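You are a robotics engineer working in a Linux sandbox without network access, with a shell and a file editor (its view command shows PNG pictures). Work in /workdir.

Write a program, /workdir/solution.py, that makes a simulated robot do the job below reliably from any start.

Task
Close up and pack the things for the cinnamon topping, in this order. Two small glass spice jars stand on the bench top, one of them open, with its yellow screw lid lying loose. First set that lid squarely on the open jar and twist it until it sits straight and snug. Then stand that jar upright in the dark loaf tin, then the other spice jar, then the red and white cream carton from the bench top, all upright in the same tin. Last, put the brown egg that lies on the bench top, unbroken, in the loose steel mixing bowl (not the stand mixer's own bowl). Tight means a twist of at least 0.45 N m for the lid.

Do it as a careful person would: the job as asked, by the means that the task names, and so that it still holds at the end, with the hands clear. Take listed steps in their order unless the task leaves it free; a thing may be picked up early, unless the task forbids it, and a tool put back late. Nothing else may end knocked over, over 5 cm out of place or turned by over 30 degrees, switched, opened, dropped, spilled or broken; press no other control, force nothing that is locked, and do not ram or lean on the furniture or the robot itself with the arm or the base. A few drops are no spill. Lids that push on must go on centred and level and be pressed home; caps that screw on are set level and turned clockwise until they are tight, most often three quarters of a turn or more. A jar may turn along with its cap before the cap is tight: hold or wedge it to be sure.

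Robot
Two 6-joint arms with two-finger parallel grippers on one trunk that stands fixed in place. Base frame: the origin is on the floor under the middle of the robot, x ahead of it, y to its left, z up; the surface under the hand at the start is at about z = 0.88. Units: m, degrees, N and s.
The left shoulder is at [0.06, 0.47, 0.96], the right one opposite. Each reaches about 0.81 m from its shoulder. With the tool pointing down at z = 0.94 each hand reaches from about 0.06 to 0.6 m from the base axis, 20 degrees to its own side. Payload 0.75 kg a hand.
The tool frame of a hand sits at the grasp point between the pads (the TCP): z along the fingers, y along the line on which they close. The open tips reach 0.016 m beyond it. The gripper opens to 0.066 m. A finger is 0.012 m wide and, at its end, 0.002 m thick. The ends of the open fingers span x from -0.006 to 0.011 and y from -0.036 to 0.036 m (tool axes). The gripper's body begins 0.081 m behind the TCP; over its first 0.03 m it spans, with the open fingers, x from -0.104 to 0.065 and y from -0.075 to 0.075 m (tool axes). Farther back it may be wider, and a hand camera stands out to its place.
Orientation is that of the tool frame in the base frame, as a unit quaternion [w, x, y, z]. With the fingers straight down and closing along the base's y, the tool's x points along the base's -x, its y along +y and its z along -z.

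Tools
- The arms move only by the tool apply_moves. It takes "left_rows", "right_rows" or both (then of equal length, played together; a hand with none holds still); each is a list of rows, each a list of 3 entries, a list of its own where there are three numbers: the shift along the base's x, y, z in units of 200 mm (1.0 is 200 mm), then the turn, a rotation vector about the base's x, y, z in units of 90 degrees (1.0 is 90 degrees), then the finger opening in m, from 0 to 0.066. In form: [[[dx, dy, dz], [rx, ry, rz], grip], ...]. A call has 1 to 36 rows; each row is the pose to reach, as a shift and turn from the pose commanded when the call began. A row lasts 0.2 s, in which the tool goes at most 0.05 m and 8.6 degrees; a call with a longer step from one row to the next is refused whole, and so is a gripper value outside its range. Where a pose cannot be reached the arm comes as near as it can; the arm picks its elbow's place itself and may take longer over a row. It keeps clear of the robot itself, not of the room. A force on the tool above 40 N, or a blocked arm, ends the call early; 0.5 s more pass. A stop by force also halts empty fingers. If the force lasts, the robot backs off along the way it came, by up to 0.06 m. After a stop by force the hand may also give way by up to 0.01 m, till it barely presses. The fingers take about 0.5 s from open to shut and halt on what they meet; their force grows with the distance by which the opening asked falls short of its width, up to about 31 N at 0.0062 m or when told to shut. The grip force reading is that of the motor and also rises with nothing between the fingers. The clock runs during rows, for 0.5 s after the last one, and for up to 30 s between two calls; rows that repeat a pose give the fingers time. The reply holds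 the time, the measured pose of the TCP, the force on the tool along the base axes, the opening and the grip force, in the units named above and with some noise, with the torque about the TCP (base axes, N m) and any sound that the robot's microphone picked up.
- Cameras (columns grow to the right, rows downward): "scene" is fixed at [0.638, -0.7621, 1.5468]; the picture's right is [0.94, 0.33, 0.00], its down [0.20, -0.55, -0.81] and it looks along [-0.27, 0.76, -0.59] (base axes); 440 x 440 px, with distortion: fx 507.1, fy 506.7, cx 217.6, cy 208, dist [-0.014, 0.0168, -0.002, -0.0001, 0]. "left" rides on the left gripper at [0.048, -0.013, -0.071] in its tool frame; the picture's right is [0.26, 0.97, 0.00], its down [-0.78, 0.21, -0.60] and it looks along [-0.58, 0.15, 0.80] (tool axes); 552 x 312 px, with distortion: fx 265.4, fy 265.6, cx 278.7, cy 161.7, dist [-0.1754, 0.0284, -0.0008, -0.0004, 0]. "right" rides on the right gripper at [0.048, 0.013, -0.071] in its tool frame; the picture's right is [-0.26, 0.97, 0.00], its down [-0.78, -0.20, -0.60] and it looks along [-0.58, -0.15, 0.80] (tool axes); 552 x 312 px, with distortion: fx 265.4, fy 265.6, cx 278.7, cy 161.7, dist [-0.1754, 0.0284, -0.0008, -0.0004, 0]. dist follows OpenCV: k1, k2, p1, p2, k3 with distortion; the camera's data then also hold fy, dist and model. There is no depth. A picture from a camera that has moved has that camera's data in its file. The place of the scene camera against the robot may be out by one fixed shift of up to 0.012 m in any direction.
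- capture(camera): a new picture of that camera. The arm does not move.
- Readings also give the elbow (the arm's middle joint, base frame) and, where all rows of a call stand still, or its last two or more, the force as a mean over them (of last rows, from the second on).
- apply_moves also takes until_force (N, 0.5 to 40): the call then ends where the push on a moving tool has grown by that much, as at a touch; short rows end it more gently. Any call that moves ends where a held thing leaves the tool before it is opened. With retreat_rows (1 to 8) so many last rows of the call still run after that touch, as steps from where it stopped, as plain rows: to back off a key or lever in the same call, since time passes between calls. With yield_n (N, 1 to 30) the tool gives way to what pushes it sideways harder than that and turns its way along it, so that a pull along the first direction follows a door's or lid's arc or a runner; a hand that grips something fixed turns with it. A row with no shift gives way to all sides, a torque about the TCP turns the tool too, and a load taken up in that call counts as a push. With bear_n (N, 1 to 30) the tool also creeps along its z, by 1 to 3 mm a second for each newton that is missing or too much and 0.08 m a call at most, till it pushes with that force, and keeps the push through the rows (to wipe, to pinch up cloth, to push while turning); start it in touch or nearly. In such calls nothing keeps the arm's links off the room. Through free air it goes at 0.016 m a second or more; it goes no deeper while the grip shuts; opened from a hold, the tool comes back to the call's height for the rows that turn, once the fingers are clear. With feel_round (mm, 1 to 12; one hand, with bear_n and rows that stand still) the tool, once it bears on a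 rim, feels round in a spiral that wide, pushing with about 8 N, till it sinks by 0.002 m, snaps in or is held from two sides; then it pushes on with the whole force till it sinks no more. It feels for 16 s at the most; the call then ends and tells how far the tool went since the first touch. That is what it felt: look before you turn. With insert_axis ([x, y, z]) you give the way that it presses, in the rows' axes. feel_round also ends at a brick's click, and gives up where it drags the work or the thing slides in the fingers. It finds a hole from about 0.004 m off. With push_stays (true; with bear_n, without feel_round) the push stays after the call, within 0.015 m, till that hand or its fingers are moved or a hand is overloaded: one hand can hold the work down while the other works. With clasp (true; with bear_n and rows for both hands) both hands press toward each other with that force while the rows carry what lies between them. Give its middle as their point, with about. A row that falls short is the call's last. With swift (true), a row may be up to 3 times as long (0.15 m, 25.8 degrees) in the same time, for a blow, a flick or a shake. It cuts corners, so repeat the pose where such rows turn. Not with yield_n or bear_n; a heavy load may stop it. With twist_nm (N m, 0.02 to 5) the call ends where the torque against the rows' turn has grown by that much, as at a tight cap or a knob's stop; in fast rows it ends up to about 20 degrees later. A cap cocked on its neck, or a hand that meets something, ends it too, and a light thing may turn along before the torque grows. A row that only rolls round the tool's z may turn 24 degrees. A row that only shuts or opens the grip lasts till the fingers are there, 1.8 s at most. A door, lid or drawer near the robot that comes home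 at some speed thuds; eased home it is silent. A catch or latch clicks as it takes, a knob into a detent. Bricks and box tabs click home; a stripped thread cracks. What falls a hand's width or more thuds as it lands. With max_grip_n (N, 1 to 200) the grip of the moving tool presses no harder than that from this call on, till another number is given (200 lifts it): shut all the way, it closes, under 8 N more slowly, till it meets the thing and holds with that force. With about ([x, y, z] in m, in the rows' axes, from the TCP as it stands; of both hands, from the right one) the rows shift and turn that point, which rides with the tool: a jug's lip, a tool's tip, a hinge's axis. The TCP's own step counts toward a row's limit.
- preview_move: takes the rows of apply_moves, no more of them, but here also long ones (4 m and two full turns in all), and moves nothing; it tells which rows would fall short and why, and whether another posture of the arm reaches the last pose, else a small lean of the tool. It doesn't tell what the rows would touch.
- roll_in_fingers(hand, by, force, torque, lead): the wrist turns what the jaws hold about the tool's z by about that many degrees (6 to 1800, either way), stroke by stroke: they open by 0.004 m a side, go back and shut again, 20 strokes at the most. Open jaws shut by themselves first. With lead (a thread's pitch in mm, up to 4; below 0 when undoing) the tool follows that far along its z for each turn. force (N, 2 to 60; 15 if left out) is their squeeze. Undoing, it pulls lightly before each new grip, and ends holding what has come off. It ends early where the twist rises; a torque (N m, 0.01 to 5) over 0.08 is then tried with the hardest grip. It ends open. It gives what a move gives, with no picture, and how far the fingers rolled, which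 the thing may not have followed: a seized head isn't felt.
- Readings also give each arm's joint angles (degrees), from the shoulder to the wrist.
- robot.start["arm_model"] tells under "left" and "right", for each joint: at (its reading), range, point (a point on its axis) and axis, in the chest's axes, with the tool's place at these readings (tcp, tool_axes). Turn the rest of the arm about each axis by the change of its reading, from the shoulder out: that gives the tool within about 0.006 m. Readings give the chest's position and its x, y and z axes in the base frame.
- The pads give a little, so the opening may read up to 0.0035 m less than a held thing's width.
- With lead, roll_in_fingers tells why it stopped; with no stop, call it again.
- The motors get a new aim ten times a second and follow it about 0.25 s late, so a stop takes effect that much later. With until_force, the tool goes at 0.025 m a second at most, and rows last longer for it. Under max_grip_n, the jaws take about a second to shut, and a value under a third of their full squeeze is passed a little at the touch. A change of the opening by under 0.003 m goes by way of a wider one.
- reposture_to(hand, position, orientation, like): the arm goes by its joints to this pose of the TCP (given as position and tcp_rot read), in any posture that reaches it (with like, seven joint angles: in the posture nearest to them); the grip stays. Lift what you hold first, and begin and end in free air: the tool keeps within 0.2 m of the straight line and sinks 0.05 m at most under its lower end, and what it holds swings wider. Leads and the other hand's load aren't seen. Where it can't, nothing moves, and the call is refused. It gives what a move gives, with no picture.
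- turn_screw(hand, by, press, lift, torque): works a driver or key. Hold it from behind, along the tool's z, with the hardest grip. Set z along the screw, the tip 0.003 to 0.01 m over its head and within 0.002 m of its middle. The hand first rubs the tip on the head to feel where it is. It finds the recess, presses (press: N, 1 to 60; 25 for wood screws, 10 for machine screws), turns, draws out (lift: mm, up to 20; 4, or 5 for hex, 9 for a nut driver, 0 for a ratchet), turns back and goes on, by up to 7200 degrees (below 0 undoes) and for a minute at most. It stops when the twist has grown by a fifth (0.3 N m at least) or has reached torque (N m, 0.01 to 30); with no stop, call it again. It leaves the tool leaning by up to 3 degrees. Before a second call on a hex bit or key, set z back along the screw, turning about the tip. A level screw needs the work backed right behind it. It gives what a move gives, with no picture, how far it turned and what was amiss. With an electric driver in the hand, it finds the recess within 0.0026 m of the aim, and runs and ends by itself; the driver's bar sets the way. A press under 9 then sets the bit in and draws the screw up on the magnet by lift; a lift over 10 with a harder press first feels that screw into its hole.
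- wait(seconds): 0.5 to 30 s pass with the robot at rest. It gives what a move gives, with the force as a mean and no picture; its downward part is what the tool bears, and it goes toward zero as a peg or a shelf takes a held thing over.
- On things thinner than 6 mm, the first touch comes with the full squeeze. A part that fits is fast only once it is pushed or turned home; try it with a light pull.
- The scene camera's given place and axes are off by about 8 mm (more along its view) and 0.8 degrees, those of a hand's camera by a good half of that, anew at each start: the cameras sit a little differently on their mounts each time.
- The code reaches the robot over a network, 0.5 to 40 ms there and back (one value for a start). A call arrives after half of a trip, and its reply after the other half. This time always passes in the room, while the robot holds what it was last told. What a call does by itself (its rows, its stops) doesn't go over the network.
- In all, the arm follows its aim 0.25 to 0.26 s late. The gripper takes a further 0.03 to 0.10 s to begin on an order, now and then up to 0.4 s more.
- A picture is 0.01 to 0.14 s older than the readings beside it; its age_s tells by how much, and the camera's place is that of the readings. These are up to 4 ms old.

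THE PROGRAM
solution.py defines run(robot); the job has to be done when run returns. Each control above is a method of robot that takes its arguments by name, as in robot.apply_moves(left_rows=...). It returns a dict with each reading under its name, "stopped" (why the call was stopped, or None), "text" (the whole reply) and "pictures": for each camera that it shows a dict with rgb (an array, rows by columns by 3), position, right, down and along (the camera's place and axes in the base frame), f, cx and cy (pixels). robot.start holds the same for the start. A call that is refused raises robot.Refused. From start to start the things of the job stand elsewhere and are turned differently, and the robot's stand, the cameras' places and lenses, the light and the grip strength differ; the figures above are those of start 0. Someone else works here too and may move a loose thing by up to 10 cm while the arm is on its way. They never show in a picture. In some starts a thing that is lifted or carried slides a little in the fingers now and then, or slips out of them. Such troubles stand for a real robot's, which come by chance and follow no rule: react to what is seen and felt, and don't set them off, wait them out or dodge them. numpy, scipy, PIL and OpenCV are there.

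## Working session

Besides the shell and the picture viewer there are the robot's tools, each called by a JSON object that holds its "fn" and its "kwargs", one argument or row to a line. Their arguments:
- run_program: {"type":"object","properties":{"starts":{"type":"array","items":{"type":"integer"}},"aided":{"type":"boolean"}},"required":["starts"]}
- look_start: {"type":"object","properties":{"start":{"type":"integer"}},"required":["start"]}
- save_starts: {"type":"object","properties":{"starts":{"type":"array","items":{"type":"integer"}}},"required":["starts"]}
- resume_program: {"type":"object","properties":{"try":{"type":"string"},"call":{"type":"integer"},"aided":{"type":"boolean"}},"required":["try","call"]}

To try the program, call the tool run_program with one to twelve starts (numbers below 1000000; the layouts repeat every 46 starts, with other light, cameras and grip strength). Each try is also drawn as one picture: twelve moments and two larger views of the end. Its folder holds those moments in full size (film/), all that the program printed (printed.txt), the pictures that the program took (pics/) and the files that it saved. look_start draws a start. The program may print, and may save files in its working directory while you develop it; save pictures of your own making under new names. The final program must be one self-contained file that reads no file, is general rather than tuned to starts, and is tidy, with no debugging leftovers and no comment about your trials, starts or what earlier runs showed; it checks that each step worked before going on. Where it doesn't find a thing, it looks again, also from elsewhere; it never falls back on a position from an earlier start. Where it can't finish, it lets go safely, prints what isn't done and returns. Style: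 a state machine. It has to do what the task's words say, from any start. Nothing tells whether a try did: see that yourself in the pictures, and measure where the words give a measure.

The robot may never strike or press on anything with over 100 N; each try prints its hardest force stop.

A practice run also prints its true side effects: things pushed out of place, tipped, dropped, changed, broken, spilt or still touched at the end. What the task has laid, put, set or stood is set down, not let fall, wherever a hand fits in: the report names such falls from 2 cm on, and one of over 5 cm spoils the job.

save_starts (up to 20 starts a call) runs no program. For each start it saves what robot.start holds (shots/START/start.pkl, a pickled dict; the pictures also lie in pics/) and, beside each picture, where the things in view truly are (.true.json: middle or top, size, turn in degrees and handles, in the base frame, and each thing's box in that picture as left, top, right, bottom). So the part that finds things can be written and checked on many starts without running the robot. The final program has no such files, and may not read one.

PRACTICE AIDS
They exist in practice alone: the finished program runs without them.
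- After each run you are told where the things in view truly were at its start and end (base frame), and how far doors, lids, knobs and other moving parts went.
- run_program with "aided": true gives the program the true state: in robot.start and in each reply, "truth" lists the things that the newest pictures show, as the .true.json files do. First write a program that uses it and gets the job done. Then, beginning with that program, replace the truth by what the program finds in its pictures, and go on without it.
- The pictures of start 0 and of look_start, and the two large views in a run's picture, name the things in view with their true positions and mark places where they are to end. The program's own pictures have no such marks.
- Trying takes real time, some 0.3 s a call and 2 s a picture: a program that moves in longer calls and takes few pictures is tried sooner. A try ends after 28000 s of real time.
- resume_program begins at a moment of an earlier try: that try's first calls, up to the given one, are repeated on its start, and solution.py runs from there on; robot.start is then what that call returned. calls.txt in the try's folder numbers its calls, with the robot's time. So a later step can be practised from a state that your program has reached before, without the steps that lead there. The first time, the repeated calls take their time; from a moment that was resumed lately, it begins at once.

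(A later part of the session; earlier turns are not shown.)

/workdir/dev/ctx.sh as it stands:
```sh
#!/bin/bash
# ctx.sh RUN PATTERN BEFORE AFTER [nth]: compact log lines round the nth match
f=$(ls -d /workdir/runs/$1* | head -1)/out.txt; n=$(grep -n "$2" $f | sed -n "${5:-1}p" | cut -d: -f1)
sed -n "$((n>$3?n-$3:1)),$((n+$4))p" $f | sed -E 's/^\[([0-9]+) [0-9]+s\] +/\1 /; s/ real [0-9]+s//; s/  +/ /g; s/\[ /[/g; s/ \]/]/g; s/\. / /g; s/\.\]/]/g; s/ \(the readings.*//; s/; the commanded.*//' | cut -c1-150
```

{"fn": "run_program", "kwargs": {
  "starts": [1,3,5,9,11,14,20,28],
  "aided": true
}}

```text
start 1: the program ran to its end; ended at 592 s after 308 calls; force stops 0; side effects: cinnamon tipped; cinnamon was dropped, not set down; picture: runs/028_start1/film.png
truly, at the start (base frame, m): spice jar middle [0.318, -0.239, 0.93], turned 40.0 degrees; spice jar middle [0.311, 0.03, 0.93], turned -108.0 degrees; single cream carton middle [0.437, 0.253, 0.946], turned -158.0 degrees; egg middle [0.355, -0.222, 0.9], turned 8.0 degrees; lid middle [0.31, -0.12, 0.889], turned -90.0 degrees; lid middle [0.437, 0.253, 1.011], turned -158.0 degrees; lid middle [0.311, 0.03, 0.974], turned -108.0 degrees; loaf tin middle [0.44, 0.0, 0.915], turned -90.0 degrees; stand mixer beater middle [0.7, 0.49, 1.011], turned to 0.0 degrees (shut 0.0, open 180.0); mixer bowl middle [0.7, 0.472, 0.996], turned -90.0 degrees; microwave power dial middle [0.646, 0.741, 1.074], turned to 180.0 degrees (shut 0.0, open 180.0)
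truly, at the end (base frame, m): spice jar middle [0.442, -0.071, 0.934], turned 84.0 degrees; tin top [0.44, 0.0, 0.884], turned -90.0 degrees; single cream carton middle [0.437, 0.253, 0.946], turned -158.0 degrees; egg middle [0.353, -0.225, 0.9], turned 27.0 degrees; lid middle [0.437, 0.253, 1.011], turned -158.0 degrees; lid middle [0.442, -0.071, 0.979], turned 13.0 degrees
truly, parts that move: stand mixer beater turns from 0 (shut) to 180 (open) degrees: 0 at the start, 0 to 0 on the way, 0 at the end; microwave power dial turns from 0 (shut) to 180 (open) degrees: 180 at the start, 180 to 180 on the way, 180 at the end; top steel cabinet drawer slides from 0 (shut) to 475 (open) mm: 0 at the start, 0 to 0 on the way, 0 at the end; second steel cabinet drawer slides from 0 (shut) to 475 (open) mm: 0 at the start, 0 to 0 on the way, 0 at the end; stand mixer head turns from 0 (shut) to 50 (open) degrees: -0 at the start, -0 to -0 on the way, -0 at the end; stand mixer speed dial turns from 0 (shut) to 120 (open) degrees: 0 at the start, 0 to 0 on the way, 0 at the end
Setback in carry: the right arm was stopped: None
Setback in carry: the left arm was stopped: None
Setback in choose: there is no way to move the other jar
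Setback in choose: there is no way to move the other jar
Setback in choose: there is no way to move the other jar
Setback in choose: there is no way to move the other jar
Setback in choose: there is no way to move the other jar
Setback in choose: there is no way to move the other jar
Setback in choose: there is no way to move the other jar
Not done: stand the other jar in the tin; stand the carton in the tin; put the egg in the bowl

start 3: the program ran to its end; ended at 502 s after 255 calls; force stops 0; side effects: cinnamon/cap on the floor; cinnamon broken; spilled 37 ml or g; cinnamon was dropped, not set down; something was spilt; spice jar was let fall 6091 cm into its place; picture: runs/028_start3/film.png
truly, at the start (base frame, m): spice jar middle [0.462, -0.124, 0.93], turned -93.0 degrees; tin top [0.49, 0.05, 0.884], turned -90.0 degrees; spice jar middle [0.342, 0.222, 0.93], turned -71.0 degrees; single cream carton middle [0.444, 0.397, 0.946], turned 5.0 degrees; egg middle [0.366, -0.208, 0.9], turned -123.0 degrees; lid middle [0.342, 0.222, 0.974], turned -71.0 degrees; lid middle [0.36, -0.07, 0.889], turned -90.0 degrees; loaf tin middle [0.49, 0.05, 0.915], turned -90.0 degrees
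truly, at the end (base frame, m): spice jar middle [0.342, 0.222, 0.93], turned -71.0 degrees; single cream carton middle [0.444, 0.397, 0.946], turned 5.0 degrees; egg middle [0.366, -0.208, 0.9], turned -123.0 degrees; lid middle [0.444, 0.397, 1.011], turned 5.0 degrees; lid middle [0.342, 0.222, 0.974], turned -71.0 degrees
truly, parts that move: top steel cabinet drawer slides from 0 (shut) to 475 (open) mm: 0 at the start, 0 to 0 on the way, 0 at the end; second steel cabinet drawer slides from 0 (shut) to 475 (open) mm: 0 at the start, 0 to 0 on the way, 0 at the end
Setback in carry: the right arm was stopped: None
Setback in choose: there is no way to move the open jar
Setback in choose: there is no way to move the open jar
Setback in choose: there is no way to move the open jar
Setback in choose: there is no way to move the open jar
Setback in choose: there is no way to move the open jar
Setback in choose: there is no way to move the open jar
Not done: stand the open jar in the tin; stand the other jar in the tin; stand the carton in the tin; put the egg in the bowl

start 5: the program ran to its end; ended at 682 s after 365 calls; force stops 0; side effects: none; picture: runs/028_start5/film.png
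truly, at the start (base frame, m): spice jar middle [0.34, -0.264, 0.93], turned -75.0 degrees; spice jar middle [0.296, 0.14, 0.93], turned 69.0 degrees; single cream carton middle [0.331, 0.23, 0.946], turned 89.0 degrees; egg middle [0.457, -0.401, 0.899], turned 137.0 degrees; lid middle [0.331, 0.23, 1.011], turned 89.0 degrees; lid middle [0.31, -0.12, 0.889], turned -90.0 degrees; loaf tin middle [0.44, 0.0, 0.915], turned -90.0 degrees; lid middle [0.296, 0.14, 0.974], turned 69.0 degrees; stand mixer beater middle [0.7, 0.49, 1.011], turned to 0.0 degrees (shut 0.0, open 180.0); mixer bowl middle [0.7, 0.472, 0.996], turned -90.0 degrees; microwave power dial middle [0.646, 0.741, 1.074], turned to 180.0 degrees (shut 0.0, open 180.0)
truly, at the end (base frame, m): spice jar middle [0.448, -0.066, 0.934], turned -46.0 degrees; tin top [0.44, 0.0, 0.884], turned -90.0 degrees; spice jar middle [0.443, -0.01, 0.934], turned 1.0 degrees; single cream carton middle [0.441, 0.064, 0.95], turned 0.0 degrees; lid middle [0.441, 0.064, 1.015], turned 0.0 degrees; lid middle [0.448, -0.066, 0.979], turned 10.0 degrees
truly, parts that move: stand mixer beater turns from 0 (shut) to 180 (open) degrees: 0 at the start, 0 to 0 on the way, 0 at the end; microwave power dial turns from 0 (shut) to 180 (open) degrees: 180 at the start, 180 to 180 on the way, 180 at the end; top steel cabinet drawer slides from 0 (shut) to 475 (open) mm: 0 at the start, 0 to 0 on the way, 0 at the end; second steel cabinet drawer slides from 0 (shut) to 475 (open) mm: 0 at the start, 0 to 0 on the way, 0 at the end; stand mixer head turns from 0 (shut) to 50 (open) degrees: -0 at the start, -0 to -0 on the way, -0 at the end; stand mixer speed dial turns from 0 (shut) to 120 (open) degrees: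 0 at the start, 0 to 0 on the way, 0 at the end; right bench fridge door turns from 0 (shut) to 105 (open) degrees: 0 at the start, 0 to 0 on the way, 0 at the end
Setback in hold_jar: the jar is not where it was
Setback in carry: the right arm was stopped: None
Setback in carry: the left arm was stopped: None
Setback in carry: the left arm was stopped: None
The job is done.

start 9: the program ran to its end; ended at 604 s after 317 calls; force stops 0; side effects: none; picture: runs/028_start9/film.png
truly, at the start (base frame, m): spice jar middle [0.404, -0.215, 0.93], turned 160.0 degrees; tin top [0.402, 0.075, 0.884], turned 90.0 degrees; spice jar middle [0.274, 0.148, 0.93], turned 7.0 degrees; single cream carton middle [0.401, 0.292, 0.946], turned 158.0 degrees; egg middle [0.325, -0.308, 0.899], turned 4.0 degrees; bowl top [0.628, -0.247, 0.884], turned 0.0 degrees; lid middle [0.274, 0.148, 0.974], turned 7.0 degrees; lid middle [0.401, 0.292, 1.011], turned 158.0 degrees; loaf tin middle [0.402, 0.075, 0.915], turned 90.0 degrees; lid middle [0.31, -0.12, 0.889], turned -90.0 degrees; steel mixing bowl middle [0.628, -0.247, 0.927], turned 0.0 degrees; raw bun middle [0.616, 0.08, 0.902]
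truly, at the end (base frame, m): spice jar middle [0.407, 0.006, 0.934], turned 157.0 degrees; tin top [0.402, 0.075, 0.884], turned 90.0 degrees; spice jar middle [0.405, 0.065, 0.934], turned 9.0 degrees; single cream carton middle [0.404, 0.139, 0.95], turned 90.0 degrees; egg middle [0.625, -0.254, 0.904], turned 86.0 degrees; bowl top [0.628, -0.246, 0.884], turned 0.0 degrees; lid middle [0.404, 0.139, 1.015], turned 90.0 degrees; lid middle [0.405, 0.065, 0.978], turned 9.0 degrees; loaf tin middle [0.402, 0.075, 0.915], turned 90.0 degrees; lid middle [0.407, 0.006, 0.979], turned -7.0 degrees
truly, parts that move: top steel cabinet drawer slides from 0 (shut) to 475 (open) mm: 0 at the start, 0 to 0 on the way, 0 at the end; second steel cabinet drawer slides from 0 (shut) to 475 (open) mm: 0 at the start, 0 to 0 on the way, 0 at the end; stand mixer beater turns from 0 (shut) to 180 (open) degrees: 0 at the start, 0 to 0 on the way, 0 at the end; stand mixer head turns from 0 (shut) to 50 (open) degrees: -0 at the start, -0 to -0 on the way, -0 at the end
Setback in carry: the left arm was stopped: None
Setback in carry: the left arm was stopped: None
Setback in carry: the left arm was stopped: None
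The job is done.

start 11: the program ran to its end; ended at 488 s after 263 calls; force stops 0; side effects: cinnamon tipped; cinnamon was dropped, not set down; spice jar was let fall 9 cm into its place; picture: runs/028_start11/film.png
truly, at the start (base frame, m): spice jar middle [0.339, -0.194, 0.93], turned 11.0 degrees; tin top [0.49, 0.0, 0.884], turned -90.0 degrees; spice jar middle [0.424, 0.258, 0.93], turned -79.0 degrees; single cream carton middle [0.416, 0.35, 0.946], turned -171.0 degrees; egg middle [0.503, -0.359, 0.899], turned -170.0 degrees; lid middle [0.36, -0.12, 0.889], turned -90.0 degrees; lid middle [0.424, 0.258, 0.974], turned -79.0 degrees; lid middle [0.416, 0.35, 1.011], turned -171.0 degrees; loaf tin middle [0.49, 0.0, 0.915], turned -90.0 degrees
truly, at the end (base frame, m): spice jar middle [0.501, -0.083, 0.934], turned 18.0 degrees; spice jar middle [0.478, -0.008, 0.906], turned 175.0 degrees; single cream carton middle [0.416, 0.35, 0.946], turned -171.0 degrees; egg middle [0.503, -0.359, 0.899], turned -170.0 degrees; lid middle [0.416, 0.35, 1.011], turned -171.0 degrees; lid middle [0.501, -0.083, 0.979], turned 6.0 degrees
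truly, parts that move: top steel cabinet drawer slides from 0 (shut) to 475 (open) mm: 0 at the start, 0 to 0 on the way, 0 at the end; second steel cabinet drawer slides from 0 (shut) to 475 (open) mm: 0 at the start, 0 to 0 on the way, 0 at the end; stand mixer beater turns from 0 (shut) to 180 (open) degrees: 0 at the start, 0 to 0 on the way, 0 at the end; stand mixer head turns from 0 (shut) to 50 (open) degrees: -0 at the start, -0 to -0 on the way, -0 at the end; stand mixer speed dial turns from 0 (shut) to 120 (open) degrees: 0 at the start, 0 to 0 on the way, 0 at the end
Setback in carry: the right arm was stopped: None
Setback in carry: the left arm was stopped: None
Setback in choose: there is no way to move the other jar
Setback in choose: there is no way to move the other jar
Setback in choose: there is no way to move the other jar
Setback in choose: there is no way to move the other jar
Setback in choose: there is no way to move the other jar
Setback in choose: there is no way to move the other jar
Setback in choose: there is no way to move the other jar
Not done: stand the other jar in the tin; stand the carton in the tin; put the egg in the bowl

start 14: the program ran to its end; ended at 552 s after 263 calls; force stops 0; side effects: cinnamon tipped; cinnamon was dropped, not set down; spice jar was let fall 6 cm into its place; picture: runs/028_start14/film.png
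truly, at the start (base frame, m): spice jar middle [0.356, -0.304, 0.93], turned -99.0 degrees; spice jar middle [0.275, 0.259, 0.93], turned -25.0 degrees; single cream carton middle [0.468, 0.27, 0.946], turned 163.0 degrees; egg middle [0.478, -0.38, 0.899], turned 118.0 degrees; lid middle [0.275, 0.259, 0.974], turned -25.0 degrees; lid middle [0.31, -0.12, 0.889], turned -90.0 degrees; lid middle [0.468, 0.27, 1.011], turned 162.0 degrees; loaf tin middle [0.44, 0.0, 0.915], turned -90.0 degrees; steel mixing bowl middle [0.602, -0.268, 0.927], turned -25.0 degrees; stand mixer beater middle [0.7, 0.49, 1.011], turned to 0.0 degrees (shut 0.0, open 180.0); mixer bowl middle [0.7, 0.472, 0.996], turned -90.0 degrees; microwave power dial middle [0.645, 0.742, 1.074], turned to 180.0 degrees (shut 0.0, open 180.0)
truly, at the end (base frame, m): spice jar middle [0.433, -0.028, 0.906], turned -18.0 degrees; tin top [0.428, -0.016, 0.884], turned -79.0 degrees; spice jar middle [0.275, 0.259, 0.93], turned -25.0 degrees; single cream carton middle [0.468, 0.27, 0.946], turned 163.0 degrees; egg middle [0.478, -0.38, 0.899], turned 118.0 degrees; lid middle [0.275, 0.259, 0.974], turned -25.0 degrees; lid middle [0.468, 0.27, 1.011], turned 162.0 degrees; steel mixing bowl middle [0.602, -0.268, 0.927], turned -25.0 degrees
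truly, parts that move: stand mixer beater turns from 0 (shut) to 180 (open) degrees: 0 at the start, 0 to 0 on the way, 0 at the end; microwave power dial turns from 0 (shut) to 180 (open) degrees: 180 at the start, 180 to 180 on the way, 180 at the end; top steel cabinet drawer slides from 0 (shut) to 475 (open) mm: 0 at the start, 0 to 0 on the way, 0 at the end; second steel cabinet drawer slides from 0 (shut) to 475 (open) mm: 0 at the start, 0 to 0 on the way, 0 at the end; stand mixer head turns from 0 (shut) to 50 (open) degrees: -0 at the start, -0 to -0 on the way, -0 at the end; stand mixer speed dial turns from 0 (shut) to 120 (open) degrees: 0 at the start, 0 to 0 on the way, 0 at the end
Setback in carry: the right arm was stopped: None
Setback in pick: the fingers met something on the way to the open jar
Setback in pick: the fingers met something on the way to the open jar
Setback in pick: the fingers met something on the way to the open jar
Setback in pick: the fingers met something on the way to the open jar
Setback in pick: the fingers met something on the way to the open jar
Setback in pick: the fingers met something on the way to the open jar
Not done: stand the open jar in the tin; stand the other jar in the tin; stand the carton in the tin; put the egg in the bowl

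start 20: the program ran to its end; ended at 645 s after 360 calls; force stops 0; side effects: none; picture: runs/028_start20/film.png
truly, at the start (base frame, m): spice jar middle [0.313, -0.238, 0.93], turned 137.0 degrees; tin top [0.44, 0.05, 0.884], turned -90.0 degrees; spice jar middle [0.313, 0.291, 0.93], turned -90.0 degrees; single cream carton middle [0.428, 0.304, 0.946], turned -151.0 degrees; egg middle [0.43, -0.311, 0.899], turned 22.0 degrees; lid middle [0.313, 0.291, 0.974], turned -90.0 degrees; lid middle [0.31, -0.07, 0.889], turned -90.0 degrees; lid middle [0.428, 0.304, 1.011], turned -151.0 degrees; loaf tin middle [0.44, 0.05, 0.915], turned -90.0 degrees; raw bun middle [0.616, 0.13, 0.902]; steel mixing bowl middle [0.662, -0.136, 0.927], turned 178.0 degrees
truly, at the end (base frame, m): spice jar middle [0.445, -0.017, 0.934], turned 140.0 degrees; tin top [0.44, 0.05, 0.884], turned -90.0 degrees; spice jar middle [0.442, 0.042, 0.934], turned -109.0 degrees; single cream carton middle [0.444, 0.115, 0.95], turned 180.0 degrees; lid middle [0.444, 0.115, 1.015], turned 180.0 degrees; lid middle [0.442, 0.042, 0.978], turned -109.0 degrees; baking tray middle [0.384, -0.703, 0.893], turned -82.0 degrees; lid middle [0.445, -0.017, 0.979], turned 0.0 degrees; stiff baking liner middle [0.384, -0.703, 0.882], turned -82.0 degrees
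truly, parts that move: top steel cabinet drawer slides from 0 (shut) to 475 (open) mm: 0 at the start, 0 to 0 on the way, 0 at the end; second steel cabinet drawer slides from 0 (shut) to 475 (open) mm: 0 at the start, 0 to 0 on the way, 0 at the end; stand mixer beater turns from 0 (shut) to 180 (open) degrees: 0 at the start, 0 to 0 on the way, 0 at the end; stand mixer head turns from 0 (shut) to 50 (open) degrees: -0 at the start, -0 to -0 on the way, -0 at the end
Setback in carry: the right arm was stopped: None
Setback in carry: the left arm was stopped: None
Setback in carry: the left arm was stopped: None
The job is done.

start 28: the program ran to its end; ended at 950 s after 518 calls; force stops 0; side effects: none; picture: runs/028_start28/film.png
truly, at the start (base frame, m): spice jar middle [0.551, -0.223, 0.93], turned -38.0 degrees; tin top [0.54, 0.0, 0.884], turned -90.0 degrees; spice jar middle [0.383, 0.149, 0.93], turned -56.0 degrees; single cream carton middle [0.41, 0.254, 0.946], turned -83.0 degrees; egg middle [0.472, -0.349, 0.9], turned -129.0 degrees; bowl top [0.721, -0.33, 0.884], turned 12.0 degrees; lid middle [0.41, 0.254, 1.011], turned -83.0 degrees; lid middle [0.41, -0.12, 0.889], turned -90.0 degrees; lid middle [0.383, 0.149, 0.974], turned -56.0 degrees; loaf tin middle [0.54, 0.0, 0.915], turned -90.0 degrees
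truly, at the end (base frame, m): spice jar middle [0.53, -0.185, 0.93], turned -101.0 degrees; tin top [0.535, -0.029, 0.884], turned -87.0 degrees; spice jar middle [0.539, -0.043, 0.934], turned -105.0 degrees; single cream carton middle [0.535, 0.023, 0.95], turned -72.0 degrees; egg middle [0.735, -0.332, 0.903], turned 143.0 degrees; bowl top [0.726, -0.328, 0.884], turned 20.0 degrees; lid middle [0.538, -0.162, 0.968], turned 3.0 degrees
truly, parts that move: top steel cabinet drawer slides from 0 (shut) to 475 (open) mm: 0 at the start, 0 to 0 on the way, 0 at the end; second steel cabinet drawer slides from 0 (shut) to 475 (open) mm: 0 at the start, 0 to 0 on the way, 0 at the end; stand mixer beater turns from 0 (shut) to 180 (open) degrees: 0 at the start, 0 to 0 on the way, 0 at the end; stand mixer head turns from 0 (shut) to 50 (open) degrees: -0 at the start, -0 to -0 on the way, -0 at the end; microwave power dial turns from 0 (shut) to 180 (open) degrees: 180 at the start, 180 to 180 on the way, 180 at the end
Setback in set_down: the lid does not come to rest in its place
Setback in set_down: the lid does not come to rest in its place
Setback in carry: the right arm was stopped: None
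Setback in set_down: the open jar does not come to rest in its place
Setback in carry: the left arm was stopped: None
Setback in carry: the left arm was stopped: None
Not done: find the open jar
```

```bash
cd /workdir; bash dev/ctx.sh 028_start28 "== find_neck" 3 175 | grep -v "^[0-9]* [lr] .* w 0.066 *$" | cut -c1-140
```

```text
70 sight open jar [66, 69, 70] d [1.6 0.7 1.4] [0.3916 -0.1793 0.8808] tilt0 s0.67 
70 track open jar [66, 69, 70] d [0 0 -0] 0.64 wide [1 0 -1] 0.61
70 == choose open jar
70 == find_neck lid
71 r [0.3927 -0.1808 1.0149] err [1.1 -1.5 -1.9] 0.3 F [-5 -5 -1] w 0.0598 
72 sight open jar [72] d [2.1 2.3 -1.4] [0.3937 -0.177 0.8794] tilt0 s0.62 
72 == pick lid
72 plan right cost 8.1 lean 0 h 0.022 q [45 32 73 0 75 135] goal [0.3916 -0.1793 0.9698]
73 r [0.4152 -0.1152 0.9632] err [0.3 1.8 1.8] 0.4 F [3 3 7] w 0.0598 
74 sight lid [74] d [-0.3 0.5 -0.9] [0.4146 -0.1164 0.8785] tilt0 s0.60 
75 r [0.4148 -0.1161 0.9604] err [0.2 0.4 -0.2] 0.2 F [2 4 6] w 0.0598 
76 r [0.414 -0.1172 0.9131] err [-0.6 -0.7 0.5] 0.2 F [2 4 7] w 0.0598 
77 r [0.4149 -0.1163 0.8994] err [0.3 0.2 -1.2] 0.1 F [4 5 5] w 0.0598 
78 grip r 0.0 w 0.0374 28.1 [0.4149 -0.1164 0.8992] 
79 r [0.415 -0.1178 1.0254] err [0.1 -0.8 -0.4] 0.5 F [-19 -18 -10] w 0.0374 
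79 == carry lid
80 truth lid [0.41, -0.121, 1.015] -90.0 0
80 load lid [80] w 0.0374 slid(tool) [0.4 0.1 -0.3] [-0 1.1 -0] [0.415 -0.1172 1.0051] tilt1 s0.42 sank -0
81 track open jar [81] d [-2 -5 2] 0.48 wide [-1 -3 1] 0.45
82 r [0.3939 -0.1762 1.0281] err [0.2 1 2.7] 0.4 F [15 14 6] w 0.0374 
83 truth lid [0.388, -0.18, 1.018] -60.0 1
83 load lid [83] w 0.0374 slid(tool) [-0.5 -0.3 0.2] [0 -1.2 0] [0.3942 -0.1767 1.0076] tilt1 s0.66 sank 0
84 track open jar [84] d [-2 -1 -1] 0.51 wide [-1 -6 0] 0.49
84 track egg [83] d [-0 3 0] 0.41 wide [1 -1 -1] 0.41
84 == set_down lid
85 r [0.393 -0.1776 1.0277] err [-0.8 -0.7 -0.4] 0.3 F [-1 1 -4] w 0.0374 
86 r [0.3946 -0.1768 1.0062] err [0.9 0 -0.7] 0.3 F [2 3 6] w 0.0374 
87 r [0.394 -0.1764 1.0059] err [0.3 0.5 -1] 0.3 F [10 7 1] w 0.0374 
88 r [0.3922 -0.1778 1.0098] err [-1.5 -0.9 2.9] 0.1 F [4 3 -6] w 0.0374 
89 r [0.3937 -0.1758 1.0061] err [-0 1 -0.8] 0.3 F [-10 -8 -2] w 0.0374 
90 r [0.3948 -0.1764 0.9991] err [1.1 0.4 7.3] 0.7 F [9 9 23] w 0.0374 press 
91 r [0.395 -0.1765 1.004] err [-0.3 0.3 -2.9] 0.4 F [-13 -10 -6] w 0.0374 
92 r [0.3955 -0.1768 1.0085] err [0.1 0 1.7] 0.3 F [-2 0 -9] w 0.0374 
93 r [0.3963 -0.1769 1.0079] err [0.9 -0.1 1] 0.7 F [16 15 6] w 0.0374 
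94 r [0.3956 -0.1778 1.0056] err [0.2 -1 -1.2] 0.2 F [-10 -10 -6] w 0.0374 
95 r [0.3955 -0.1757 0.9994] err [0.2 1.1 7.5] 0.8 F [9 6 21] w 0.0374 press 
96 r [0.3931 -0.175 1.0062] err [-0.7 0.3 -0.7] 0.3 F [-14 -13 -8] w 0.0374 
97 r [0.3942 -0.1743 0.9993] err [0.5 0.9 7.4] 0.9 F [8 8 22] w 0.0374 press 
98 r [0.3922 -0.1765 1.0081] err [0.1 0.3 1.2] 0.1 F [-2 -1 -9] w 0.0374 
99 r [0.3919 -0.1769 1.0081] err [-0.2 -0.1 1.2] 0.4 F [15 15 5] w 0.0374 
100 r [0.3926 -0.1764 1.0049] err [0.5 0.4 -2] 0.6 F [-14 -12 -8] w 0.0374 
101 r [0.3923 -0.1769 1.0083] err [0.2 -0 1.4] 0.4 F [15 13 5] w 0.0374 
102 r [0.3942 -0.1762 0.999] err [2.1 0.6 7.1] 1.2 F [10 8 21] w 0.0374 press 
103 r [0.3934 -0.1786 1.0055] err [-0.3 -0.2 -1.4] 0.2 F [-15 -11 -7] w 0.0374 
104 r [0.3937 -0.178 1.0081] err [-0.1 0.4 1.2] 0.3 F [4 5 -4] w 0.0374 
105 r [0.3947 -0.1786 1.0063] err [0.9 -0.2 -0.6] 0.5 F [-9 -7 -2] w 0.0374 
106 r [0.3935 -0.1784 1.0068] err [-0.2 0 -0.1] 0.1 F [5 3 -4] w 0.0374 
107 r [0.3952 -0.1758 0.9991] err [1.5 2.6 7.2] 0.9 F [11 9 19] w 0.0374 press 
108 r [0.3937 -0.1774 1.0267] err [-0.1 -0.5 -1.4] 0.3 F [-10 -11 -8] w 0.0374 
108 !! Setback in set_down: the lid does not come to rest in its place
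108 == recover lid
108 == carry lid
109 load lid [109] w 0.0374 slid(tool) [0.4 -0.1 -0.3] [0 -1.9 -0] [0.3935 -0.1775 1.0065] tilt2 s0.68 sank -0
110 track egg [109] d [-0 2 0] 0.42 wide [2 -2 -2] 0.44
111 r [0.404 -0.2686 1.0291] err [-0.7 1.6 2.4] 0.1 F [16 10 6] w 0.0374 
112 truth lid [0.397, -0.272, 1.019] -30.0 1
112 load lid [112] w 0.0374 slid(tool) [-0.1 0 0.3] [-0 1 -0] [0.4033 -0.2683 1.0086] tilt1 s0.61 sank 0
113 == set_down lid
114 r [0.4049 -0.2706 0.9289] err [0.4 -0.5 -1] 0.2 F [3 1 7] w 0.0374 
115 r [0.4045 -0.2704 0.9182] err [-0 -0.3 0.3] 0.3 F [4 1 7] w 0.0374 
116 r [0.4044 -0.2702 0.8994] err [-0.1 -0.1 2.5] 0.4 F [6 2 14] w 0.0374 press 
117 r [0.4046 -0.2702 0.8993] err [0.2 -0.1 7.4] 0.6 F [-0 1 20] w 0.0374 press 
119 grip r 0.0514 w 0.0513 0.1 [0.4045 -0.2701 0.8993] 
120 r [0.4044 -0.2697 0.9737] err [-0.1 0.4 -0.6] 0.2 F [-2 -2 -9] w 0.0513 
120 == review lid
121 truth lid [0.399, -0.273, 0.889] -31.0 0
122 r [0.2688 -0.3794 1.1717] err [-1.2 0.5 1.7] 0.1 F [8 5 8] w 0.0513 
124 sight lid [121, 124] d [0.1 0.2 -0.5] [0.4041 -0.2698 0.8789] tilt0 s0.75 
124 track lid [121, 124] d [0 -0 -0] 0.77 wide [-0 0 0] 0.74
124 == choose lid
124 == find_neck lid
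125 r [0.3941 -0.1794 1.011] err [0.4 -2.4 -4.4] 0.5 F [-8 -8 -4] w 0.0592 
126 sight open jar [126] d [0.5 -0.4 0.3] [0.3942 -0.1774 0.8797] tilt0 s0.63 
126 == pick lid
126 plan right cost 5.8 lean 0 h 0.022 q [30 14 103 -0 63 -15] goal [0.3937 -0.177 0.9684]
127 r [0.4041 -0.2677 0.9639] err [0 2.1 3] 0.6 F [2 2 7] w 0.0592 
128 sight lid [128] d [0.1 -0.5 -0.1] [0.4042 -0.2703 0.8788] tilt0 s0.70 
129 r [0.4043 -0.2703 0.9599] err [0.1 0 -0.9] 0.2 F [-0 0 4] w 0.0592 
130 r [0.4047 -0.271 0.9136] err [0.5 -0.7 0.8] 0.2 F [3 2 6] w 0.0592 
131 r [0.404 -0.2702 0.9014] err [-0.2 0.1 0.6] 0.1 F [3 1 6] w 0.0592 
132 grip r 0.0 w 0.0378 27.8 [0.4042 -0.27 0.9009] 
133 r [0.4043 -0.2697 1.0245] err [0.3 0.1 0.1] 0.3 F [-1 -2 -9] w 0.0378 
133 == carry lid
134 truth lid [0.398, -0.273, 1.013] -31.0 0
134 load lid [134] w 0.0378 slid(tool) [-0.3 -0.7 -0.5] [0 0.1 -0] [0.4048 -0.2701 1.0028] tilt0 s0.56 sank -0
135 track open jar [135] d [-1 -5 -1] 0.50 wide [-1 -6 0] 0.48
136 r [0.3947 -0.1781 1.0226] err [1.1 -0.9 -1.8] 0.3 F [-13 -12 -8] w 0.0378 
137 truth lid [0.389, -0.181, 1.011] -16.0 0
137 load lid [137] w 0.0378 slid(tool) [-0.1 0.4 -0.3] [0 1.3 0] [0.3948 -0.1783 1.0013] tilt2 s0.48 sank -0
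138 track open jar [138] d [-1 -4 -0] 0.49 wide [-1 -6 0] 0.49
138 == set_down lid
139 r [0.3922 -0.1772 1.0098] err [-1.6 0.5 1.8] 0.1 F [15 14 6] w 0.0378 
140 r [0.3945 -0.1769 1.0068] err [0.7 0.8 -1.2] 0.2 F [1 2 5] w 0.0378 
141 r [0.3943 -0.1792 1.0097] err [0.5 -1.5 1.7] 0.4 F [4 1 -5] w 0.0378 
142 r [0.3927 -0.1766 1.0062] err [-1.1 1.1 -1.7] 0.3 F [-12 -12 -5] w 0.0378 
143 r [0.3968 -0.1778 1.0004] err [3 -0.1 7.4] 1.2 F [10 8 20] w 0.0378 press 
144 r [0.3954 -0.1777 1.0066] err [0 -0 -1.4] 0.2 F [-14 -12 -7] w 0.0378 
145 r [0.3962 -0.1777 1.0085] err [0.8 -0 0.5] 0.3 F [-10 -10 -5] w 0.0378 
146 r [0.3956 -0.1764 1.0008] err [0.2 1.3 7.8] 1.3 F [7 5 17] w 0.0378 press 
147 r [0.3934 -0.177 1.0068] err [-0.4 -0.9 -1.2] 0.2 F [-12 -12 -8] w 0.0378 
148 r [0.3938 -0.176 1.0096] err [-0 0.1 1.6] 0.2 F [-14 -13 -8] w 0.0378 
149 r [0.3935 -0.1755 1.0067] err [-0.3 0.6 -1.2] 0.3 F [-6 -5 -1] w 0.0378 
150 r [0.3933 -0.1758 1.0102] err [-0.5 0.3 2.2] 0.3 F [11 12 3] w 0.0378 
151 r [0.3968 -0.1758 1.0005] err [3 0.3 7.5] 1.1 F [10 9 21] w 0.0378 press 
152 r [0.3932 -0.178 1.0088] err [1 -0.3 0.8] 0.3 F [1 -0 -7] w 0.0378 
153 r [0.3921 -0.1786 1.0072] err [-0.1 -0.9 -0.7] 0.3 F [7 5 1] w 0.0378 
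154 r [0.392 -0.1769 1.0097] err [-0.2 0.8 1.7] 0.3 F [-11 -11 -7] w 0.0378 
155 r [0.3922 -0.1768 1.0093] err [-0 0.9 1.3] 0.3 F [6 5 6] w 0.0378 
156 r [0.3948 -0.1766 1.0005] err [2.6 1.2 7.6] 1.4 F [10 9 22] w 0.0378 press 
157 r [0.3937 -0.1795 1.0037] err [-0.1 -0.2 -4.3] 0.3 F [-13 -9 -6] w 0.0378 
158 r [0.3938 -0.1799 1.0109] err [0 -0.6 2.9] 0.2 F [3 4 -4] w 0.0378 
159 r [0.3946 -0.1793 1.0061] err [0.8 -0 -1.8] 0.2 F [1 0 4] w 0.0378 
160 r [0.3935 -0.179 1.0086] err [-0.3 0.3 0.6] 0.4 F [14 11 4] w 0.0378 
161 r [0.3957 -0.1769 1.0001] err [1.9 2.4 7.1] 1.1 F [10 9 19] w 0.0378 press 
162 r [0.3936 -0.1771 1.0216] err [-0.2 0.6 -1] 0.2 F [-14 -13 -9] w 0.0378 
162 !! Setback in set_down: the lid does not come to rest in its place
162 == recover lid
162 == carry lid
163 load lid [163] w 0.0378 slid(tool) [0.1 -0.5 -0] [-0 -0.2 -0] [0.3944 -0.1772 1.0003] tilt0 s0.47 sank 0
165 r [0.4026 -0.2708 1.0236] err [-0.7 -1.2 1.9] 0.3 F [15 10 5] w 0.0378 
166 load lid [166] w 0.0378 slid(tool) [-0.1 0.1 -0.1] [0 0.4 0] [0.4033 -0.2711 1.0024] tilt0 s0.58 sank -0
167 == set_down lid
168 r [0.404 -0.2695 0.9294] err [0.7 0.3 -1.2] 0.4 F [2 2 6] w 0.0378 
169 r [0.4038 -0.2699 0.9187] err [0.6 0 0.1] 0.3 F [3 1 5] w 0.0378 
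170 r [0.4037 -0.2694 0.9004] err [0.5 0.5 2.8] 0.2 F [5 2 13] w 0.0378 press 
171 r [0.404 -0.2692 0.9003] err [0.8 0.7 7.7] 0.6 F [4 3 21] w 0.0378 press 
173 grip r 0.0518 w 0.0517 0.0 [0.4037 -0.2693 0.9004] 
174 r [0.4029 -0.27 0.9755] err [-0.8 -0.8 0.1] 0.3 F [-1 -1 -10] w 0.0517 
174 == review lid
176 r [0.2696 -0.3791 1.1694] err [-0.4 0.8 -0.6] 0.6 F [5 4 5] w 0.0517 
178 sight lid [175, 178] d [-0.5 0.4 0.5] [0.4035 -0.2696 0.8799] tilt0 s0.75 
178 track lid [175, 178] d [1 0 -1] 0.76 wide [0 0 -1] 0.75
178 track open jar [177] d [-1 -6 -1] 0.45 wide [-2 -2 1] 0.41
178 == choose lid
178 == find_neck lid
179 r [0.3939 -0.1775 1.015] err [-0.3 -0.1 -0.7] 0.4 F [-3 -2 2] w 0.0598 
180 sight open jar [180] d [-0.3 -0.7 -1.5] [0.3939 -0.1781 0.8782] tilt0 s0.60 
180 == pick lid
180 plan right cost 5.1 lean 0 h 0.022 q [30 14 103 -0 63 -15] goal [0.3942 -0.1774 0.9687]
181 r [0.4048 -0.2688 0.9631] err [1.3 0.8 1.2] 0.4 F [1 1 6] w 0.0598 
182 sight lid [182] d [0.4 0.2 -0.5] [0.4039 -0.2694 0.8794] tilt0 s0.70 
183 r [0.4038 -0.2693 0.9136] err [-0.2 0.1 0.2] 0.2 F [3 2 7] w 0.0598 
184 r [0.4038 -0.2696 0.9008] err [-0.1 -0.2 -0.6] 0.2 F [3 2 7] w 0.0598 
185 grip r 0.0 w 0.0374 28.2 [0.4042 -0.2704 0.9001] 
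186 r [0.4031 -0.2709 1.0253] err [-0.3 -1.3 0.6] 0.5 F [-0 -1 -10] w 0.0374 
186 == carry lid
187 load lid [187] w 0.0374 slid(tool) [0.1 -0.5 0.4] [0 0.2 0] [0.404 -0.2709 1.0043] tilt1 s0.55 sank 0
188 track open jar [188] d [-1 -5 0] 0.52 wide [-1 -7 2] 0.44
189 r [0.3928 -0.1774 1.024] err [-0.4 0.8 -1.2] 0.7 F [-14 -12 -6] w 0.0374 
190 truth lid [0.388, -0.18, 1.013] -16.0 1
190 load lid [190] w 0.0374 slid(tool) [-0 0 -0] [-0 0 0] [0.3934 -0.1775 1.003] tilt1 s0.45 sank -0
191 track open jar [191] d [-2 -1 -1] 0.50 wide [-1 -7 2] 0.47
191 == set_down lid
192 r [0.393 -0.1776 1.0078] err [-0.2 0.6 1.6] 0.2 F [16 15 6] w 0.0374 
193 r [0.3939 -0.1778 1.0054] err [0.7 0.4 -0.8] 0.2 F [-1 -2 3] w 0.0374 
194 r [0.393 -0.1779 1.0054] err [-0.2 0.3 -0.8] 0.2 F [2 4 -4] w 0.0374 
195 r [0.3932 -0.1791 0.9923] err [-0 -0.9 1] 0.3 F [3 2 6] w 0.0374 press 
196 r [0.3935 -0.1786 0.9888] err [0.3 -0.4 3.6] 0.2 F [6 5 14] w 0.0374 press 
197 r [0.3938 -0.1779 0.9886] err [0.6 0.3 8.4] 0.6 F [8 8 21] w 0.0374 press 
199 grip r 0.0514 w 0.0513 0.1 [0.3934 -0.1781 0.9888] 
200 r [0.3936 -0.1791 1.0632] err [0.2 -1.1 -0.6] 0.4 F [-15 -15 -11] w 0.0513 
200 == review lid
201 truth lid [0.389, -0.181, 0.977] -17.0 0
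202 r [0.2693 -0.3798 1.1717] err [-0.7 0.2 1.7] 0.4 F [7 3 10] w 0.0513 
204 sight lid [201, 203, 204] d [1.2 0.3 0.4] [0.3951 -0.1778 0.9675] tilt0 s0.71 
204 track lid [201, 203, 204] d [0 0 -0] 0.73 wide [-0 -0 1] 0.71
204 == choose lid
204 == hold_jar lid
207 sight open jar [207] d [2 -1 2.3] [0.3959 -0.1791 0.8804] tilt0 s0.50 
211 grip l 0.0 w 0.0391 27.8 [0.396 -0.1793 0.9232] 
212 == tighten open jar
214 r [0.3955 -0.1799 1.0232] err [-0.3 -0.7 -3.2] 1.1 F [-0 -0 3] w 0.0592 
215 sight open jar [215] d [-1.4 2.6 -2.5] [0.3944 -0.1765 0.8779] tilt0 s0.54 
216 r [0.3948 -0.1756 1.0275] err [0.4 1 3.6] 0.9 F [17 13 6] w 0.0592 
217 r [0.3945 -0.1766 1.023] err [0 0 -0.9] 0.4 F [-0 -0 3] w 0.0592 
```

View /workdir/runs/028_start28/film.png

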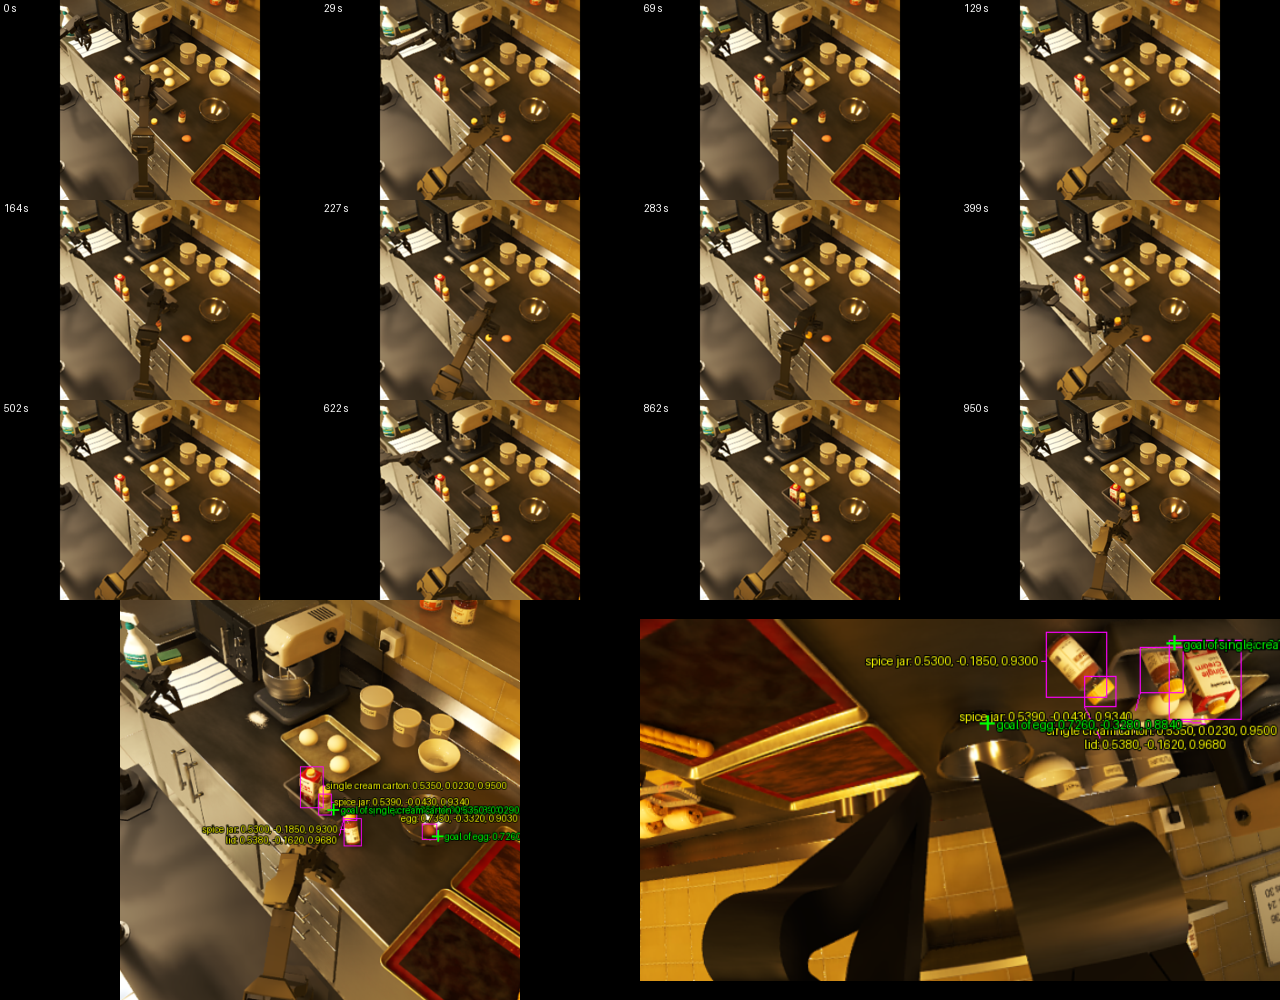

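```bash
cd /workdir; bash dev/ctx.sh 028_start28 "INJECT drop" 12 110 | grep -v "^[0-9]* [lr] .* w 0.0\(66\|5[0-9]*\) *$" | cut -c1-140 | head -90
```

```text
246 r [0.4067 -0.2284 0.9984] err [-0.7 -0.5 -2] 0.6 F [-0 -1 4] w 0.063 
247 sight open jar [247] d [0.4 0.9 -0.2] [0.3944 -0.1758 0.8791] tilt0 s0.52 
248 r [0.3973 -0.1839 0.9581] err [0.8 0.1 2.5] 0.3 F [3 0 7] w 0.063 
249 r [0.395 -0.1761 0.947] err [0.7 -0.3 -0.1] 0.3 F [4 -0 6] w 0.063 
250 grip r 0.0 w 0.0409 28.0 [0.3949 -0.1754 0.9461] 
251 r [0.3918 -0.1772 1.0357] err [-2 -0.5 -1.7] 0.4 F [-1 1 -10] w 0.0409 
251 == carry open jar
252 truth spice jar [0.386, -0.18, 1.02] -28.0 0
252 truth lid [0.386, -0.18, 1.064] 81.0 0
252 load open jar [252] w 0.0409 slid(tool) [0.4 -0.6 2.2] [0 0.2 -0] [0.3905 -0.1759 0.9674] tilt0 s0.52 sank 1
253 track tin [253] d [-1 -1 0] 0.70 wide [-1 -2 -0] 0.65
254 INJECT drop open jar 7 13
255 r [0.5455 -0.0677 1.0373] err [-0 1.8 1.6] 0.4 F [-23 -14 -2] w 0.0282 the held thing left the tool
255 !! Setback in carry: the right arm was stopped: None
255 == recover open jar
255 == carry open jar
256 truth spice jar [0.525, -0.113, 1.001] -104.0 7
256 truth lid [0.53, -0.11, 1.046] 4.0 7
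256 load open jar [256] w 0.0282 slid(tool) [0 0 0] [0 0 0] [0.5458 -0.0659 0.9691] tilt0 s0.52 KEPT sank -1
257 track tin [257] d [-2 -2 1] 0.70 wide [-1 -3 -1] 0.63
257 == set_down open jar
258 r [0.5446 -0.0665 0.9842] err [-1 2.9 2.5] 0.7 F [5 3 6] w 0.0279 
259 r [0.5455 -0.0667 0.9796] err [-0.1 2.8 9.9] 1.1 F [12 8 15] w 0.0279 
260 r [0.5459 -0.0761 1.0298] err [0.4 -6.7 -7.5] 1.0 F [-8 -3 -5] w 0.0279 
260 !! Setback in set_down: the open jar does not come to rest in its place
260 == recover open jar
260 == carry open jar
261 truth spice jar [0.523, -0.139, 1.002] -106.0 28
261 truth lid [0.53, -0.119, 1.041] -1.0 28
261 truth loaf tin [0.536, -0.051, 0.915] -87.0 0
261 load open jar [261] w 0.0279 slid(tool) [0 0 0] [0 0 0] [0.5455 -0.0756 0.9615] tilt1 s0.52 KEPT sank -4
262 stays tin False [262] 0.47 mark 0.0
262 SEARCH tin
264 truth lid [0.531, -0.12, 1.044] -1.0 28
266 truth spice jar [0.524, -0.139, 1.006] -107.0 27
266 stays tin False [264, 266] 0.49 mark 0.0
266 find tin 2 [0.5413 -0.0494 0.8785] tilt0 s0.73
267 r [0.5482 -0.1212 1.0258] err [1.4 1.7 -4] 0.6 F [24 12 1] w 0.0279 
268 truth spice jar [0.529, -0.184, 0.997] -102.0 27
268 truth lid [0.535, -0.165, 1.037] 3.0 27
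268 load open jar [268] w 0.0279 slid(tool) [0 0 0] [0 0 0] [0.5473 -0.1198 0.9575] tilt1 s0.52 KEPT sank 1
269 track tin [269] d [-1 1 2] 0.67 wide [-1 0 1] 0.62
269 == set_down open jar
270 r [0.548 -0.1251 0.981] err [1.2 -2.2 0.2] 0.7 F [5 1 6] w 0.0279 
271 r [0.5463 -0.1231 0.9679] err [-0.5 -0.1 -0.9] 0.5 F [5 -1 6] w 0.0279 
272 r [0.5465 -0.1182 0.9575] err [-0.3 4.7 9.7] 1.4 F [14 4 14] w 0.0279 press 
273 r [0.5468 -0.1181 0.9579] err [0.1 4.9 15.1] 2.1 F [-3 -0 10] w 0.0279 press 
275 grip r 0.0419 w 0.0418 0.0 [0.5472 -0.1172 0.9587] 
276 r [0.5464 -0.1152 1.0368] err [-0.8 2 3.1] 0.6 F [-2 -1 -9] w 0.0418 
276 == review open jar
277 truth spice jar [0.53, -0.185, 0.93] -101.0 33
277 truth lid [0.538, -0.162, 0.968] 3.0 33
277 truth loaf tin [0.535, -0.029, 0.915] -87.0 0
279 r [0.2689 -0.379 1.1708] err [-1.1 1 0.8] 0.7 F [7 2 9] w 0.0418 
281 sight open jar [277, 280, 281] d [5.6 5.2 1.1] [0.5521 -0.116 0.8836] tilt0 s0.13 NOT SEEN
281 stays tin False [280, 281] 0.51 mark 0.0
281 SEARCH tin
286 r [0.2474 -0.0412 1.1683] err [-0.5 1.3 -3] 0.4 F [-4 -25 -18] w 0.0418 
288 r [0.3289 -0.2527 1.1742] err [-0.1 -0.7 2.9] 0.6 F [8 8 11] w 0.0418 
290 r [0.2705 -0.3808 1.1694] err [0.5 -0.8 -0.7] 0.5 F [7 3 8] w 0.0418 
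291 track tin [283, 287, 289] d [-0 7 -0] 0.55 wide [-2 24 1] 0.65
291 stays tin True [283, 287, 289] 0.55 mark 0.0
291 sight tin [283, 287, 289] d [-1.3 15.5 0.6] [0.5401 -0.0339 0.8791] tilt0 s0.58 
291 stays open jar False [277, 280, 281] 0.13 mark -0.14
291 SEARCH open jar
296 r [0.2543 -0.0857 1.169] err [-0.8 0.5 -2.3] 0.4 F [-3 -20 -16] w 0.0418 
298 r [0.3988 -0.243 1.161] err [0.3 0.1 2.6] 0.4 F [13 10 12] w 0.0418 
300 r [0.5123 -0.412 1.169] err [1 0.7 -2.3] 0.3 F [-23 4 -17] w 0.0418 
302 r [0.2693 -0.3815 1.1717] err [-0.6 -1.5 1.7] 0.3 F [6 -2 10] w 0.0418 
303 stays open jar False [293, 295, 297, 299, 301, 303] 0.15 mark -0.1
303 find open jar 6 NOT FOUND
303 == choose open jar
303 == seek open jar
321 r [0.2002 -0.2588 1.2684] err [0.2 1.2 -1.6] 0.3 F [-1 -7 -14] w 0.0418 
323 r [0.2411 -0.07 1.1806] err [1 -0 0.6] 0.4 F [-6 -21 -18] w 0.0418 
325 r [0.3088 -0.2108 1.1524] err [-1.1 -0.8 2.4] 0.4 F [9 13 12] w 0.0418 
327 r [0.2701 -0.3795 1.1691] err [0.1 0.5 -0.9] 0.5 F [7 2 12] w 0.0418 
327 track tin [305, 307, 313, 315] d [-1 8 1] 0.74 wide [0 8 -1] 0.70
327 find open jar 11 NOT FOUND
327 == choose open jar
327 == seek open jar
351 r [0.1996 -0.2203 1.2486] err [-0.4 -0.3 -1.4] 0.2 F [1 -9 -16] w 0.0418 
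353 r [0.4894 -0.2299 1.1697] err [-0.6 0.1 -0.3] 0.3 F [-18 -9 -14] w 0.0418 
355 r [0.2411 -0.0295 1.16] err [1 0.5 0] 0.2 F [-6 -23 -17] w 0.0418 
357 r [0.3209 -0.1606 1.1424] err [0.9 -0.6 2.4] 0.5 F [15 14 11] w 0.0418 
359 r [0.3093 -0.1697 1.1295] err [-0.7 0.3 -0.5] 0.5 F [9 13 9] w 0.0418 
361 r [0.27 -0.3804 1.1705] err [0.1 -0.4 0.5] 0.6 F [8 3 10] w 0.0418 
361 track tin [337, 341, 343, 345, 356] d [-1 8 1] 0.75 wide [0 7 -1] 0.68
361 find open jar 16 NOT FOUND
361 == choose open jar
```

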